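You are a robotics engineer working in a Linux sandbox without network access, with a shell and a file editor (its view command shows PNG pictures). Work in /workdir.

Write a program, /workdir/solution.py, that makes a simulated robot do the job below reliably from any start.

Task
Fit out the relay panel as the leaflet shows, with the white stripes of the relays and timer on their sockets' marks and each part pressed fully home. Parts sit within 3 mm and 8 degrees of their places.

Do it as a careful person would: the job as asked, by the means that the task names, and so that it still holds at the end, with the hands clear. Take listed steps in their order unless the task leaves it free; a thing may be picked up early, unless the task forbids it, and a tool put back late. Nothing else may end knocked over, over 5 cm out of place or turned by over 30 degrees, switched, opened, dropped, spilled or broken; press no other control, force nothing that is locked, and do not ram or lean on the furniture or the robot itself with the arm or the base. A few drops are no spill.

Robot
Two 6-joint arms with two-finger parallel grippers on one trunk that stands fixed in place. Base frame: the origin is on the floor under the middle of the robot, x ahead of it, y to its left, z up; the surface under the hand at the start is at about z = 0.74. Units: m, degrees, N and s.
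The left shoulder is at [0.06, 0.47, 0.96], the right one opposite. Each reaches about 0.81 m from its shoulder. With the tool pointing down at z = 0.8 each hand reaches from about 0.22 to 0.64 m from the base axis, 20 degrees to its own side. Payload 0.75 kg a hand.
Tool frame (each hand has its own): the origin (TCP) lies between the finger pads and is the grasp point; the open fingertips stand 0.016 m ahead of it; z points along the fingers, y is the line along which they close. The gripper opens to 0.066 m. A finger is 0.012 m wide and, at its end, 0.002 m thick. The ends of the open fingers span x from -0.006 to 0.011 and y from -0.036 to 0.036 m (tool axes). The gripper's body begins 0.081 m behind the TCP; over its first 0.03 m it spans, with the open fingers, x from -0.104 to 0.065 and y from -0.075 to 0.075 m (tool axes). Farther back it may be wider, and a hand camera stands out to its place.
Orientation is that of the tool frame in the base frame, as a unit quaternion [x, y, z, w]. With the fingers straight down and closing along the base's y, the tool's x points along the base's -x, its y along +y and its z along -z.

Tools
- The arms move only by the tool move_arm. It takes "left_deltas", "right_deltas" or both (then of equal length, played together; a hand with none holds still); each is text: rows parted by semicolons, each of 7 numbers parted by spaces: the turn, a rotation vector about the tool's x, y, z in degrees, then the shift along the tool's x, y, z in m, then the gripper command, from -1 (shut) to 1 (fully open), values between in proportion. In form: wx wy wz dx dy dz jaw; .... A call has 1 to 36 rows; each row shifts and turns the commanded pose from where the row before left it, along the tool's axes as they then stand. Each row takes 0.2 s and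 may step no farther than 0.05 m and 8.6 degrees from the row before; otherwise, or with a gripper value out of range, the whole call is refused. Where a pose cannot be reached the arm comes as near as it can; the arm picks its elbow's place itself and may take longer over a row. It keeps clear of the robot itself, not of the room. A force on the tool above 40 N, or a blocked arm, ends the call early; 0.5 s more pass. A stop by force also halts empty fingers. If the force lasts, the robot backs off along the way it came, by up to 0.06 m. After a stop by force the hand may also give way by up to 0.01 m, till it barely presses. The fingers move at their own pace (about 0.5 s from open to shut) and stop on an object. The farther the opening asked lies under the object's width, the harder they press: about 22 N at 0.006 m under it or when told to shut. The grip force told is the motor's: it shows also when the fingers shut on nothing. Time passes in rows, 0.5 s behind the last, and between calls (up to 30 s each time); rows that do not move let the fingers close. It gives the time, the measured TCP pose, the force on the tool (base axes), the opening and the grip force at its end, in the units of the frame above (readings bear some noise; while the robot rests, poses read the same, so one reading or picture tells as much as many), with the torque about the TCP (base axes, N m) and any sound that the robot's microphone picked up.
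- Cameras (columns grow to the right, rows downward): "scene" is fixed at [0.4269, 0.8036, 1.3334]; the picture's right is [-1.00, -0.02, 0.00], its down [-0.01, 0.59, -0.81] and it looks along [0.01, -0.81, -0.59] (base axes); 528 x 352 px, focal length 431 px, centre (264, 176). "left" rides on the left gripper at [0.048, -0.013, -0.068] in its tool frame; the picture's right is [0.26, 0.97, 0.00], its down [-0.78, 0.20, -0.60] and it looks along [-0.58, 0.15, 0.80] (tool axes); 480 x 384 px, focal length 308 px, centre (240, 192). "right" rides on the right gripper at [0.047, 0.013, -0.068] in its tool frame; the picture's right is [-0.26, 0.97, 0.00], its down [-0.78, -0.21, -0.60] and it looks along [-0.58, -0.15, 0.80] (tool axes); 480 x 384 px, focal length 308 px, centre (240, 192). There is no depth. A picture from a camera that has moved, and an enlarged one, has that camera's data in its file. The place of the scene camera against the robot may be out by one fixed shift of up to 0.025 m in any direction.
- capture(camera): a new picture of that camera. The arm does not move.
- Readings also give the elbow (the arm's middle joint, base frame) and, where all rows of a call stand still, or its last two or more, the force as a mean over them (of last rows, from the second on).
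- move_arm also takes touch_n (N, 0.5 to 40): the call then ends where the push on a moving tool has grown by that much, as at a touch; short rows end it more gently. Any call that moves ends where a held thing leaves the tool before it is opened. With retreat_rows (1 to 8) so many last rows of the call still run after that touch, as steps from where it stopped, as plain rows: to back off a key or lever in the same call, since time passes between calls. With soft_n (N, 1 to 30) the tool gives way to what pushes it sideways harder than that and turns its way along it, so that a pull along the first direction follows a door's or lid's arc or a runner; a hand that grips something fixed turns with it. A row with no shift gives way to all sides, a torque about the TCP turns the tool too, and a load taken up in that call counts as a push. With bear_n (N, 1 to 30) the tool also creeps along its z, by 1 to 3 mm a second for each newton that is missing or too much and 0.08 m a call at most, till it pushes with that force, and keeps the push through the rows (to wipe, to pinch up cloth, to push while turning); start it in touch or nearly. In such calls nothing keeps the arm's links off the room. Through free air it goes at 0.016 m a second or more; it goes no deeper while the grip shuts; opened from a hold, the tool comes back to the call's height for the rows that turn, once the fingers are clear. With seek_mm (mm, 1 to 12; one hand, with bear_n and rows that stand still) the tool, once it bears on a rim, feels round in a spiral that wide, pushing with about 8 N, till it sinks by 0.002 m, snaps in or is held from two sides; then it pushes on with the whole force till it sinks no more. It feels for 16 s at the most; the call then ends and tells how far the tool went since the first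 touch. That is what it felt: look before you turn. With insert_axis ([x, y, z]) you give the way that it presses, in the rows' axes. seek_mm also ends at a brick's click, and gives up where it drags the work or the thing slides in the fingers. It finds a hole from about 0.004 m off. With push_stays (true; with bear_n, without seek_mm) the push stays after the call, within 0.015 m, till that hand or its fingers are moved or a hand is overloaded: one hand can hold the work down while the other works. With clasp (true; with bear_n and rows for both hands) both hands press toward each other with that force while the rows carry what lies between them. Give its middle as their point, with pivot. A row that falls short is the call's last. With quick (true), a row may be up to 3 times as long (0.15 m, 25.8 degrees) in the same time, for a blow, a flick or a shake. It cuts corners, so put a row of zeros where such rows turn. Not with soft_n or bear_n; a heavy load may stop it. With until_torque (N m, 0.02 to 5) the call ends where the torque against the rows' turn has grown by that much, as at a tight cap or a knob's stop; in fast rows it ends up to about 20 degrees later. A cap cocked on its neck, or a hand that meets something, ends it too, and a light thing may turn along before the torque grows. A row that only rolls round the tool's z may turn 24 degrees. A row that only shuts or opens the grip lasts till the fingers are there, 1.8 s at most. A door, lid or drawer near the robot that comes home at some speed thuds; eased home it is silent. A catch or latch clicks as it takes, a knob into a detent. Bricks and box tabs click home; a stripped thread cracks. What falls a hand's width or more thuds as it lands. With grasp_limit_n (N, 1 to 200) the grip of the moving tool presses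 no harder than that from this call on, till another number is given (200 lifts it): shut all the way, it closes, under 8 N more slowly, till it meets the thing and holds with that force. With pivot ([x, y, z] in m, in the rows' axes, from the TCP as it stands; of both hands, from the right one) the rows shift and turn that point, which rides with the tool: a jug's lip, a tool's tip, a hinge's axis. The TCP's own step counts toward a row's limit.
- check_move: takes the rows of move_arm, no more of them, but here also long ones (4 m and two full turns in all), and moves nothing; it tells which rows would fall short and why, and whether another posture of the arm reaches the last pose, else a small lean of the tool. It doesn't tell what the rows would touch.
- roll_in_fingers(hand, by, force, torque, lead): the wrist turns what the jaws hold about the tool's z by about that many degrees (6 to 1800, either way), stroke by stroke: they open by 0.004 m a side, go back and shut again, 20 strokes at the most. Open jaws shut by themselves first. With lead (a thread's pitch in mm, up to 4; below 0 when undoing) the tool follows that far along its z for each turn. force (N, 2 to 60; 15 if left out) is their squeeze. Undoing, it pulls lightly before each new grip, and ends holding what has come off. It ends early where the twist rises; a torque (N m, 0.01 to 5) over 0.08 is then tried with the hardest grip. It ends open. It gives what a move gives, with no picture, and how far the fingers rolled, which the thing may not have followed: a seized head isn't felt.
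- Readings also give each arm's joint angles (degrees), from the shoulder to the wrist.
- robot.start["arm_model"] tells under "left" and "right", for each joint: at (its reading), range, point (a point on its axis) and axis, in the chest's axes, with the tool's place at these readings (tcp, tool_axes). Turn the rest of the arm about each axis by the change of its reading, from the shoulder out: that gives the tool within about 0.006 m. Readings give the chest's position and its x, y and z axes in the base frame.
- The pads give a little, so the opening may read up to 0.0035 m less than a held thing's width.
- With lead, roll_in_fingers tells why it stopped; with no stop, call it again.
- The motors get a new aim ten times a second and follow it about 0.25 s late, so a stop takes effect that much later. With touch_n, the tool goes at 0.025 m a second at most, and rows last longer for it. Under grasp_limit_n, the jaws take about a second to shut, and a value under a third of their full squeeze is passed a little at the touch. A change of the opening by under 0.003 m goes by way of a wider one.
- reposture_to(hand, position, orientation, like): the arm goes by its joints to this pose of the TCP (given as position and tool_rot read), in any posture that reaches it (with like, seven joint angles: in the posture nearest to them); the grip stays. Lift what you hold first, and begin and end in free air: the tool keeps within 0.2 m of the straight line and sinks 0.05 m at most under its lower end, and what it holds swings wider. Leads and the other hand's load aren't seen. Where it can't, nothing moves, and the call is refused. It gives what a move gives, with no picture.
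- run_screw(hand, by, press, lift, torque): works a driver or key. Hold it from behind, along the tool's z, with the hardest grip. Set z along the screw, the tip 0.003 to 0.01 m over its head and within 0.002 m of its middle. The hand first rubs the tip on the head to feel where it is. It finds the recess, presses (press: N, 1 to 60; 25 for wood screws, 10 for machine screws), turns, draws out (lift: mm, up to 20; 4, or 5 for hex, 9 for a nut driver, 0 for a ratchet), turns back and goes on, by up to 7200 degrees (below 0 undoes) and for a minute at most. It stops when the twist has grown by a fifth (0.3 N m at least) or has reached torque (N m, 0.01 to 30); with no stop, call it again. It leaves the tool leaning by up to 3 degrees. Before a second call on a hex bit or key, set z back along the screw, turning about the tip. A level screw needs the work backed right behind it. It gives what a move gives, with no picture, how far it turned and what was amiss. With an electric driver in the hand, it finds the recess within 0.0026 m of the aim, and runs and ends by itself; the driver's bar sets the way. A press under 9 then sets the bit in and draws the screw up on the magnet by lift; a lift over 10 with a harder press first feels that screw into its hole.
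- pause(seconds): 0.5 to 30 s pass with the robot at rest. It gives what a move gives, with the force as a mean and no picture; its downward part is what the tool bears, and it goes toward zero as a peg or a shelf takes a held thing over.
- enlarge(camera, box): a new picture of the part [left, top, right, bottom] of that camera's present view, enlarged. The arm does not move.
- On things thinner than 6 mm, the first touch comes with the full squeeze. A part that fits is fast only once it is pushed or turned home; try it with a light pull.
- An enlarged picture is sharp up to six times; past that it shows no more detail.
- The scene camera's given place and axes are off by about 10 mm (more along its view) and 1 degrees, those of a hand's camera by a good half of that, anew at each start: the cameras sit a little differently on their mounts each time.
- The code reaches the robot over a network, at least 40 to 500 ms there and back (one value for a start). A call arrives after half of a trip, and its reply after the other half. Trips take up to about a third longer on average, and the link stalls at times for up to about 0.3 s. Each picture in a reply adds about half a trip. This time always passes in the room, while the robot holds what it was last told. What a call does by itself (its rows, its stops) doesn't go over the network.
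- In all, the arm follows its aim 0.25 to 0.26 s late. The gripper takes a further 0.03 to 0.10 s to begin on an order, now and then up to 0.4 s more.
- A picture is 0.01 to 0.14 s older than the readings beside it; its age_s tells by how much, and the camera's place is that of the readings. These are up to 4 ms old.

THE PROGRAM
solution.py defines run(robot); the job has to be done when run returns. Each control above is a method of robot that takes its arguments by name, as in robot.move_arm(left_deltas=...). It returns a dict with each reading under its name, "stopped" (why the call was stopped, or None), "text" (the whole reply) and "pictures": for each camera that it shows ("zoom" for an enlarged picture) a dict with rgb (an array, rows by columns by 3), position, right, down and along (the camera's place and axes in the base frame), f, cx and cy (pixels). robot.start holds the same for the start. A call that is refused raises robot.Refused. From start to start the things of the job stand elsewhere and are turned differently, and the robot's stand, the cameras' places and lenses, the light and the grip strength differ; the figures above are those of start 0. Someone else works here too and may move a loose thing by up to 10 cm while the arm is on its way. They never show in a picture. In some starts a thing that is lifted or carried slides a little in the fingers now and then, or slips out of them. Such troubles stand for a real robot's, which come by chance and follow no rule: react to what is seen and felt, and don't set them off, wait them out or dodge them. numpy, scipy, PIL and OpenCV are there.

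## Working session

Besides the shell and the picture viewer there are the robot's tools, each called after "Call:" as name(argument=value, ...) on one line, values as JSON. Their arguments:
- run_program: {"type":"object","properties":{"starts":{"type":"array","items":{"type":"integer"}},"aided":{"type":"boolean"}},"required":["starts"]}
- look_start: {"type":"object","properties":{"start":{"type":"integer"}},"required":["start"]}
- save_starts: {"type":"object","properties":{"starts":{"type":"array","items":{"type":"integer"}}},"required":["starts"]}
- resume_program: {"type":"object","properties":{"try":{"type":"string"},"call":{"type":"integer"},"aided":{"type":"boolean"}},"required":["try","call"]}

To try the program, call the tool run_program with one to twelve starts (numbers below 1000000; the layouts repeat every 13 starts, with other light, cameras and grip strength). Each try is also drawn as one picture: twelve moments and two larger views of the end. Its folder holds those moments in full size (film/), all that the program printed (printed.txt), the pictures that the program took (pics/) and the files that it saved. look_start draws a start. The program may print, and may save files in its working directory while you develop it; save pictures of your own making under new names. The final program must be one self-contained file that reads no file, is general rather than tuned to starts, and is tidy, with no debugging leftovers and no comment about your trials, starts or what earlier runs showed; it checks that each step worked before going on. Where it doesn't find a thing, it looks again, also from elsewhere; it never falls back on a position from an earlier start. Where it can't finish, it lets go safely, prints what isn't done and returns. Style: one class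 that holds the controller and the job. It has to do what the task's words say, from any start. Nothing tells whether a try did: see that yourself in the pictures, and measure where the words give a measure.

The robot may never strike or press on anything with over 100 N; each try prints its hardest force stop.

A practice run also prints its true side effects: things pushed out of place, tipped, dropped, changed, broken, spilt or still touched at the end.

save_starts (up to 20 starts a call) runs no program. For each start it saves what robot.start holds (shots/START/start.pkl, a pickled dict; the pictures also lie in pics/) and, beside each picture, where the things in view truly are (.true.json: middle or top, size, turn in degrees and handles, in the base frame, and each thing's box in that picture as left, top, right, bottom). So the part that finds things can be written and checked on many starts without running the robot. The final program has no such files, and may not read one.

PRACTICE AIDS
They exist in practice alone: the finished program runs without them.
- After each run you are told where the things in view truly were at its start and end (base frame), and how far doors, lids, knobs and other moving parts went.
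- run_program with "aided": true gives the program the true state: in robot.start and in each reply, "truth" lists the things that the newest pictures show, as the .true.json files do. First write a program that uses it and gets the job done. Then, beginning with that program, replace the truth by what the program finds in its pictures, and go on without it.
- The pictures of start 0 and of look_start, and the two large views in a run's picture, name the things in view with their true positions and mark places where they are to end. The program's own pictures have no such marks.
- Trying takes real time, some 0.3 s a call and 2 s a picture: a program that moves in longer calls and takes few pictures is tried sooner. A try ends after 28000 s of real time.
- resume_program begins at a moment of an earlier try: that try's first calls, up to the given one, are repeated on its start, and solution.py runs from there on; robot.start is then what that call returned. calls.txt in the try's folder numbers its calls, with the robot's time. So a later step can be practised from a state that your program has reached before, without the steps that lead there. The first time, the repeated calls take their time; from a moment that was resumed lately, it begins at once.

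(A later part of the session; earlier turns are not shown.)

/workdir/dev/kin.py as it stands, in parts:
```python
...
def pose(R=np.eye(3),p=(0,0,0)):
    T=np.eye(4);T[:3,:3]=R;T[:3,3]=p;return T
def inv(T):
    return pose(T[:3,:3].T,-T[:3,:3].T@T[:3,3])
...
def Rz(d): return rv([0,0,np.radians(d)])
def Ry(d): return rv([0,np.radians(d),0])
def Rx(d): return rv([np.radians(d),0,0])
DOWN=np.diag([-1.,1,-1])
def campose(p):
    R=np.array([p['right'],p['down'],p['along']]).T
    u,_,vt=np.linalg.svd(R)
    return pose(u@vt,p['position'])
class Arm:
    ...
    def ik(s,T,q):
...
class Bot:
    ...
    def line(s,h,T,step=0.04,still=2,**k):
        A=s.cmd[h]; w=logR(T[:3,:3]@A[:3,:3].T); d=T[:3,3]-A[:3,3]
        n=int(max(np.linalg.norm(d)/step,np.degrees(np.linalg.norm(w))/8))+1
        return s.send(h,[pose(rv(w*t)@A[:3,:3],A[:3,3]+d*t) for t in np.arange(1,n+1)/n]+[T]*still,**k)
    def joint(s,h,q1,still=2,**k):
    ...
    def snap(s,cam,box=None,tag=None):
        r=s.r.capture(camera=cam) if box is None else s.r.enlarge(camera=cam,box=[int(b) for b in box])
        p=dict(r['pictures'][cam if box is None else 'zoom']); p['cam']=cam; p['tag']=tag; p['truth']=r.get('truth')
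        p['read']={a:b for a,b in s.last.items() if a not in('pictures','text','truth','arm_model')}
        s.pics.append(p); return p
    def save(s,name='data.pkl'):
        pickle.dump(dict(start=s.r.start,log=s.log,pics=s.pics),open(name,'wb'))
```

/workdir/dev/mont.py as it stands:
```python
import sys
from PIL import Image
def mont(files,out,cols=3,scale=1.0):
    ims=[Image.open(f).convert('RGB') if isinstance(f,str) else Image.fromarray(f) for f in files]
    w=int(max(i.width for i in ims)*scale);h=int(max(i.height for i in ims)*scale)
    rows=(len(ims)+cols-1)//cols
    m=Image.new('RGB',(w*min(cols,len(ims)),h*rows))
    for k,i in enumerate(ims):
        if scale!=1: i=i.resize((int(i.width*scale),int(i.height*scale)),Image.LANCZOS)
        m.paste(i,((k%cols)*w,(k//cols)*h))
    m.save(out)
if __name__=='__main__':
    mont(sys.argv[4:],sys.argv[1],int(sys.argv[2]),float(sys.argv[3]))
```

View /workdir/view/sc1.png

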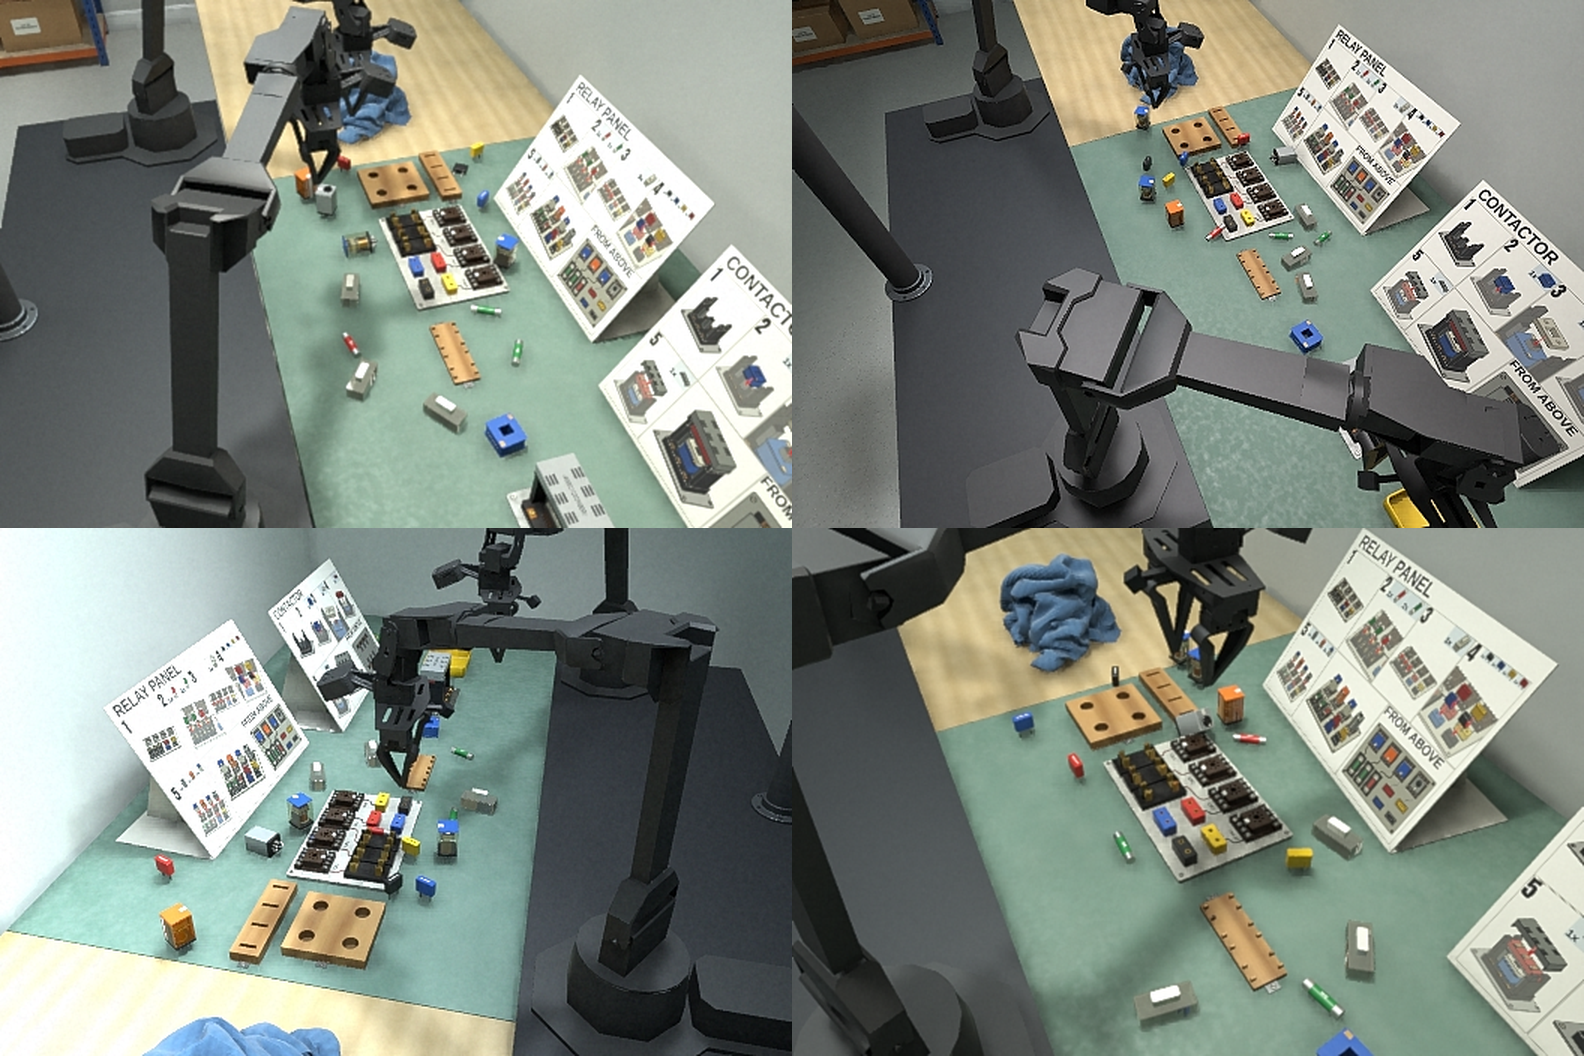

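View /workdir/view/sc2.png

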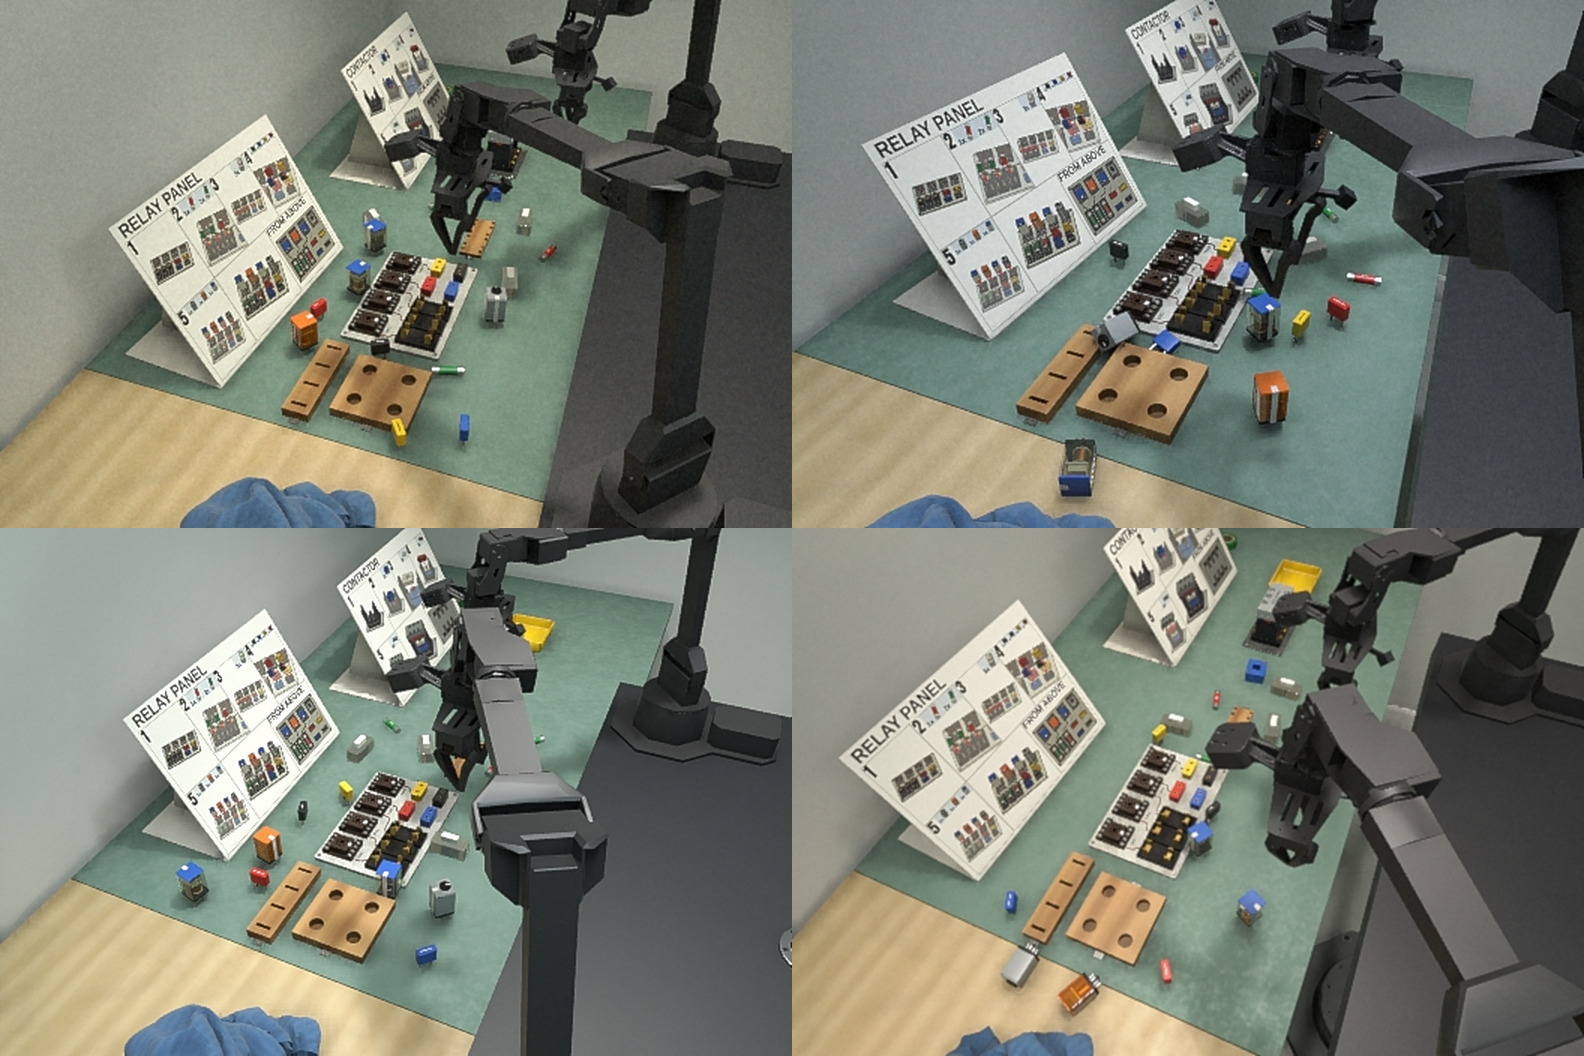

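```bash
cd /workdir; cat >> dev/kin.py <<'E'
def view_pose(bot,h,target,dist,pitch=0,roll=0,lean=0,px=(240,192)):
    """tool pose: pitch>0 leans fingers outward from the shoulder, roll about tool z"""
    st=bot.r.start; C=inv(bot.arm[h].T0)@campose(st['pictures'][h])
    sh=np.array([0.06,0.47 if h=='left' else -0.47]); az=np.degrees(np.arctan2(*(np.array(target[:2])-sh)[::-1]))
    R=Rz(az)@Ry(-pitch)@Rx(lean)@DOWN@Rz(roll)
    ray=np.array([(px[0]-240)/308.5,(px[1]-192)/308.5,1]);ray/=np.linalg.norm(ray)
    return pose(R,np.array(target)-R@(C[:3,:3]@ray*dist+C[:3,3]))
def reach(bot,h,T):
    sh=np.array([0.06,0.47 if h=='left' else -0.47]); az=np.arctan2(*(T[:2,3]-sh)[::-1])
    return bot.arm[h].ik(T,[-az if h=='left' else az,0.3,1.4,0,1.3,0])
def park(bot,h):
    q=bot.q(h).copy(); q[1:]=np.radians([-25,100,0,90,0]); bot.joint(h,q); q[0]=0; bot.joint(h,q)
E
cat > solution.py <<'E'
import sys; sys.path.insert(0,'/workdir/dev')
from kin import *
def run(robot):
    b=Bot(robot); rng=np.random.default_rng(0)
    P=np.array([0.51,0.06,0.75])
    park(b,'left');park(b,'right')
    b.snap('scene')
    for h in('left','right'):
        n=0
        while n<24:
            T=view_pose(b,h,P+np.r_[rng.uniform(-.02,.02,2),0],rng.uniform(0.19,0.36),rng.uniform(-35,40),rng.uniform(-150,150),rng.uniform(-20,20)*(n%2),px=(245,rng.uniform(120,260)))
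            q,ok=reach(b,h,T)
            if not ok or T[2,3]<0.86 or T[0,3]>0.6 or abs(q[3])>1.2: continue
            n+=1
            b.joint(h,q,still=3); b.snap(h,tag='v')
        T=view_pose(b,h,P,0.4,-30,0,px=(230,290)); q,ok=reach(b,h,T); print(ok)
        if ok:
            b.joint(h,q,still=3); b.snap(h,tag='top')
        park(b,h)
    b.save()
E
```

```text
(no output)
```

Call:
run_program(starts=[4], aided=true)

```text
start 4: the program ran to its end; ended at 192 s after 105 calls; force stops 0; side effects: none; picture: runs/006_start4/film.png
truly, at the start (base frame, m): blue topped relay middle [0.387, 0.117, 0.756], turned -85.0 degrees; orange relay middle [0.32, 0.307, 0.772], turned 23.0 degrees; blue topped relay middle [0.633, -0.003, 0.772], turned -141.0 degrees; grey timer middle [0.348, 0.241, 0.774], turned -122.0 degrees; green fuse middle [0.569, -0.213, 0.747], turned 149.0 degrees; green fuse middle [0.556, -0.106, 0.747], turned 62.0 degrees; red fuse middle [0.309, -0.12, 0.747], turned -169.0 degrees; clear fuse cover middle [0.307, -0.199, 0.758], turned -36.0 degrees; clear fuse cover middle [0.412, -0.296, 0.758], turned -145.0 degrees; clear fuse cover middle [0.338, 0.004, 0.758], turned -18.0 degrees; red link plug middle [0.417, 0.376, 0.759], turned 128.0 degrees; yellow link plug middle [0.714, 0.347, 0.759], turned -159.0 degrees; blue link plug middle [0.659, 0.174, 0.759], turned -141.0 degrees; black link plug middle [0.66, 0.308, 0.746], turned -35.0 degrees
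truly, at the end (base frame, m): blue topped relay middle [0.387, 0.117, 0.756], turned -85.0 degrees; blue topped relay middle [0.633, -0.003, 0.772], turned -141.0 degrees; green fuse middle [0.569, -0.213, 0.747], turned 149.0 degrees; green fuse middle [0.556, -0.106, 0.747], turned 62.0 degrees; red fuse middle [0.309, -0.12, 0.747], turned -169.0 degrees; clear fuse cover middle [0.307, -0.199, 0.758], turned -36.0 degrees; clear fuse cover middle [0.412, -0.296, 0.758], turned -145.0 degrees; clear fuse cover middle [0.338, 0.004, 0.758], turned -18.0 degrees; red link plug middle [0.417, 0.376, 0.759], turned 128.0 degrees; yellow link plug middle [0.714, 0.347, 0.759], turned -159.0 degrees; blue link plug middle [0.659, 0.174, 0.759], turned -141.0 degrees; black link plug middle [0.66, 0.308, 0.746], turned -35.0 degrees; grey arc cover middle [0.5, -0.52, 0.83], turned -90.0 degrees; white coil retainer middle [0.5, -0.52, 0.79], turned -90.0 degrees; burnt coil middle [0.5, -0.52, 0.773], turned -90.0 degrees; blue work shirt middle [0.517, 0.623, 0.784], its own corners (two of the hem, then the upper outer ends) [[0.423, 0.615, 0.744], [0.527, 0.642, 0.742], [0.436, 0.494, 0.752], [0.448, 0.682, 0.741]], the middle of its top edge [0.627, 0.591, 0.744], 12% lying open
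False
False
```

```bash
cd /workdir; d=$(ls -d runs/* | tail -1); ls $d;  python3 dev/mont.py view/a.png 8 0.45 $(ls $d/pics/*.png | tail -n +4)
```

```text
calls.txt
data.pkl
film
film.png
pics
printed.txt
solution.py
```

View /workdir/view/a.png

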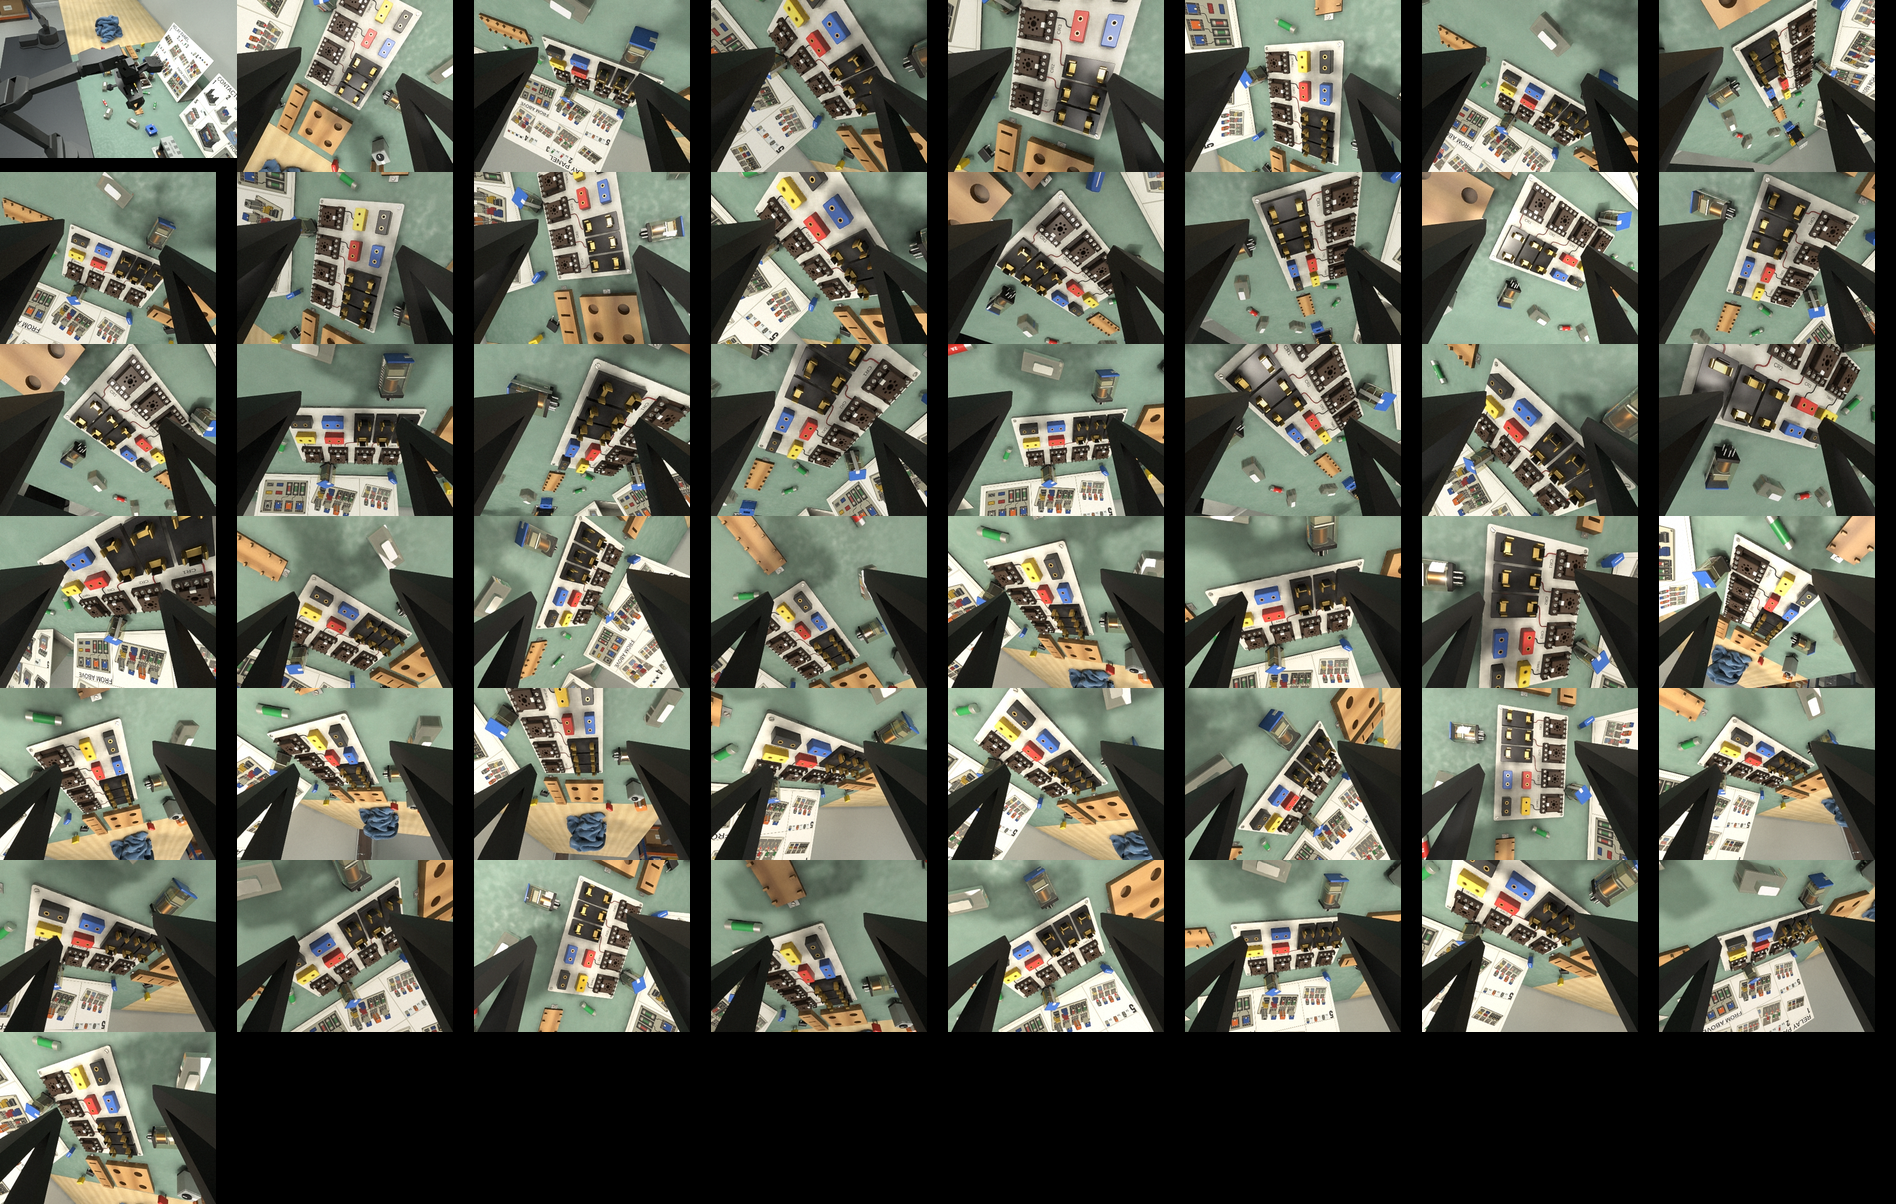

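```bash
cd /workdir; cat >> dev/kin.py <<'E'
def mosaic(b,h,z,tag,cols=None,rws=None):
    w,hh=480//z,384//z; big=np.zeros((384*z,480*z,3),np.uint8)
    for j in (rws or range(z)):
        for i in (cols or range(z)):
            p=b.snap(h,[i*w,j*hh,(i+1)*w,(j+1)*hh]); b.pics.pop()
            if i==j==1: print(p['f'],p['cx'],p['cy'])
            big[j*384:(j+1)*384,i*480:(i+1)*480]=p['rgb']
    p.update(rgb=big,f=308.5*z,cx=240.*z,cy=192.*z,tag=tag); b.pics.append(p)
    from PIL import Image; Image.fromarray(big).save(tag+'.png')
E
cat > solution.py <<'E'
import sys; sys.path.insert(0,'/workdir/dev')
from kin import *
def run(robot):
    b=Bot(robot)
    P=np.array([0.50,0.06,0.75])
    park(b,'right'); h='left'
    def go(*a,**k):
        T=view_pose(b,h,*a,**k); q,ok=reach(b,h,T); print(ok,T[:3,3],np.degrees(q).round())
        if ok and T[2,3]>0.775:
            up=b.cmd[h].copy(); up[2,3]=max(up[2,3],0.88); b.line(h,up,still=0)
            U=T.copy(); U[2,3]=max(U[2,3],0.88); b.joint(h,reach(b,h,U)[0],still=0); b.line(h,T,still=6); return True
    if go(P,0.24,-30,0,px=(235,230)): mosaic(b,h,4,'top')
    if go(P,0.19,5,-55,px=(240,80)): mosaic(b,h,4,'obl1',rws=[0,1])
    if go(P+[-.02,-.02,0],0.19,35,-55,lean=0,px=(240,80)): mosaic(b,h,4,'obl2',rws=[0,1])
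    parts={'bluelying':[0.387,0.117,0.756],'orange':[0.32,0.307,0.772],'timer':[0.348,0.241,0.774],'cover':[0.338,0.004,0.758],'redplug':[0.417,0.376,0.759],'blackplug':[0.66,0.308,0.746]}
    from PIL import Image
    for n,c in parts.items():
        for k,(pi,ro) in enumerate([(-25,0),(35,0),(0,110),(0,-120)]):
            if go(c,0.17,pi,ro,px=(250,130)):
                Image.fromarray(b.snap(h,[170,66,330,194],tag=n)['rgb']).save(f'{n}{k}.png')
    b.save()
E
```

```text
(no output)
```

Call:
run_program(starts=[17], aided=true)

```text
start 17: the program ran to its end; ended at 168 s after 104 calls; force stops 0; side effects: none; picture: runs/007_start17/film.png
truly, at the start (base frame, m): blue topped relay middle [0.387, 0.117, 0.756], turned -85.0 degrees; orange relay middle [0.32, 0.307, 0.772], turned 23.0 degrees; blue topped relay middle [0.633, -0.003, 0.772], turned -141.0 degrees; grey timer middle [0.348, 0.241, 0.774], turned -122.0 degrees; green fuse middle [0.569, -0.213, 0.747], turned 149.0 degrees; green fuse middle [0.556, -0.106, 0.747], turned 62.0 degrees; red fuse middle [0.309, -0.12, 0.747], turned -169.0 degrees; clear fuse cover middle [0.307, -0.199, 0.758], turned -36.0 degrees; clear fuse cover middle [0.412, -0.296, 0.758], turned -145.0 degrees; clear fuse cover middle [0.338, 0.004, 0.758], turned -18.0 degrees; red link plug middle [0.417, 0.376, 0.759], turned 128.0 degrees; yellow link plug middle [0.714, 0.347, 0.759], turned -159.0 degrees; blue link plug middle [0.659, 0.174, 0.759], turned -141.0 degrees; black link plug middle [0.66, 0.308, 0.746], turned -35.0 degrees; new blue coil middle [0.485, -0.36, 0.753], turned -82.0 degrees
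truly, at the end (base frame, m): blue topped relay middle [0.387, 0.117, 0.756], turned -85.0 degrees; orange relay middle [0.32, 0.307, 0.772], turned 23.0 degrees; blue topped relay middle [0.633, -0.003, 0.772], turned -141.0 degrees; grey timer middle [0.348, 0.241, 0.774], turned -122.0 degrees; green fuse middle [0.569, -0.213, 0.747], turned 149.0 degrees; green fuse middle [0.556, -0.106, 0.747], turned 62.0 degrees; red fuse middle [0.309, -0.12, 0.747], turned -169.0 degrees; clear fuse cover middle [0.307, -0.199, 0.758], turned -36.0 degrees; clear fuse cover middle [0.412, -0.296, 0.758], turned -145.0 degrees; clear fuse cover middle [0.338, 0.004, 0.758], turned -18.0 degrees; red link plug middle [0.417, 0.376, 0.759], turned 128.0 degrees; yellow link plug middle [0.714, 0.347, 0.759], turned -159.0 degrees; blue link plug middle [0.659, 0.174, 0.759], turned -141.0 degrees; black link plug middle [0.66, 0.308, 0.746], turned -35.0 degrees; blue work shirt middle [0.517, 0.623, 0.784], its own corners (two of the hem, then the upper outer ends) [[0.423, 0.615, 0.744], [0.527, 0.642, 0.742], [0.436, 0.494, 0.752], [0.448, 0.682, 0.741]], the middle of its top edge [0.627, 0.591, 0.744], 12% lying open; grey arc cover middle [0.5, -0.52, 0.83], turned -90.0 degrees
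False [0.44891487 0.0718604  0.89900068] [ 45.  69.  11.   1. 130.   3.]
True [0.48760047 0.06435989 0.86411385] [44. 52. 44. -0. 79. 55.]
1233.9 480.0 384.0
True [0.42907875 0.08460103 0.84280357] [ 46.  27. 103.  -1.  15.  57.]
1233.9 480.0 384.0
True [0.39035702 0.09688633 0.84336514] [ 48.  58.  40.   0. 107.   1.]
True [0.33315126 0.15864055 0.81443694] [ 49.  16. 132.  24.  -3. -22.]
True [0.40245709 0.13565758 0.8423798 ] [  44.   33.   85.   -0.   63. -113.]
True [0.39135691 0.09316632 0.8423798 ] [ 49.  37.  77.   0.  66. 121.]
True [0.32848246 0.28845607 0.85936514] [ 34.  22. 104.   1.  79.   1.]
True [0.25716064 0.33316937 0.83043694] [ 37. -11. 166.  17. -10. -12.]
True [0.33006105 0.32904092 0.8583798 ] [  28.    4.  127.   -0.   49. -115.]
True [0.33041721 0.28512515 0.8583798 ] [ 34.   7. 123.   0.  50. 122.]
True [0.35436083 0.22162555 0.86136514] [40. 31. 87.  1. 86.  1.]
True [0.28847222 0.27401614 0.83243694] [ 42.  -2. 155.  15.  -8. -12.]
True [0.36045705 0.26178098 0.8603798 ] [  35.   13.  114.   -0.   53. -114.]
True [0.35591191 0.21809959 0.8603798 ] [ 40.  16. 108.   0.  55. 122.]
False [ 0.33710483 -0.01637224  0.84536514] [ 60.  72.  13.   0. 120.   1.]
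True [0.2939778  0.05591982 0.81643694] [ 61.  23. 118. -14.   4.  15.]
True [0.35699621 0.01903899 0.8443798 ] [  57.   45.   62.   -0.   73. -113.]
True [ 0.33731001 -0.02021881  0.8443798 ] [ 60.  51.  51.   0.  78. 121.]
True [0.43062198 0.36082532 0.84636514] [16. 33. 88.  1. 84.  1.]
True [0.3492177  0.3822595  0.81743694] [ 18.   2. 155.   9. -12.  -6.]
True [0.4200376  0.40003747 0.8453798 ] [  11.   15.  114.   -0.   51. -114.]
True [0.43346124 0.35822207 0.8453798 ] [ 17.  18. 109.   0.  53. 122.]
False [0.67352687 0.29274048 0.83336514] [ 16.  74.  11.   0. 119.   1.]
True [0.59225815 0.31468303 0.80443694] [17. 35. 98. -4. 12.  5.]
False [0.66318778 0.33201802 0.8323798 ] [  13.   64.   27.   -0.   89. -112.]
False [0.6763498  0.29011953 0.8323798 ] [ 16.  67.  22.   0.  91. 121.]
```

```bash
cd /workdir; d=runs/007_start17; python3 dev/mont.py view/a.png 5 0.8 $d/blue*.png $d/orange*.png $d/timer*.png $d/cover*.png $d/*plug*.png; python3 -c "
from PIL import Image
im=Image.new('RGB',(1920,1536))
for i in (1,2): im.paste(Image.open('$d/obl%d.png'%i).crop((0,0,1920,768)),(0,768*(i-1)))
im.save('view/b.png')"
```

```text
(no output)
```

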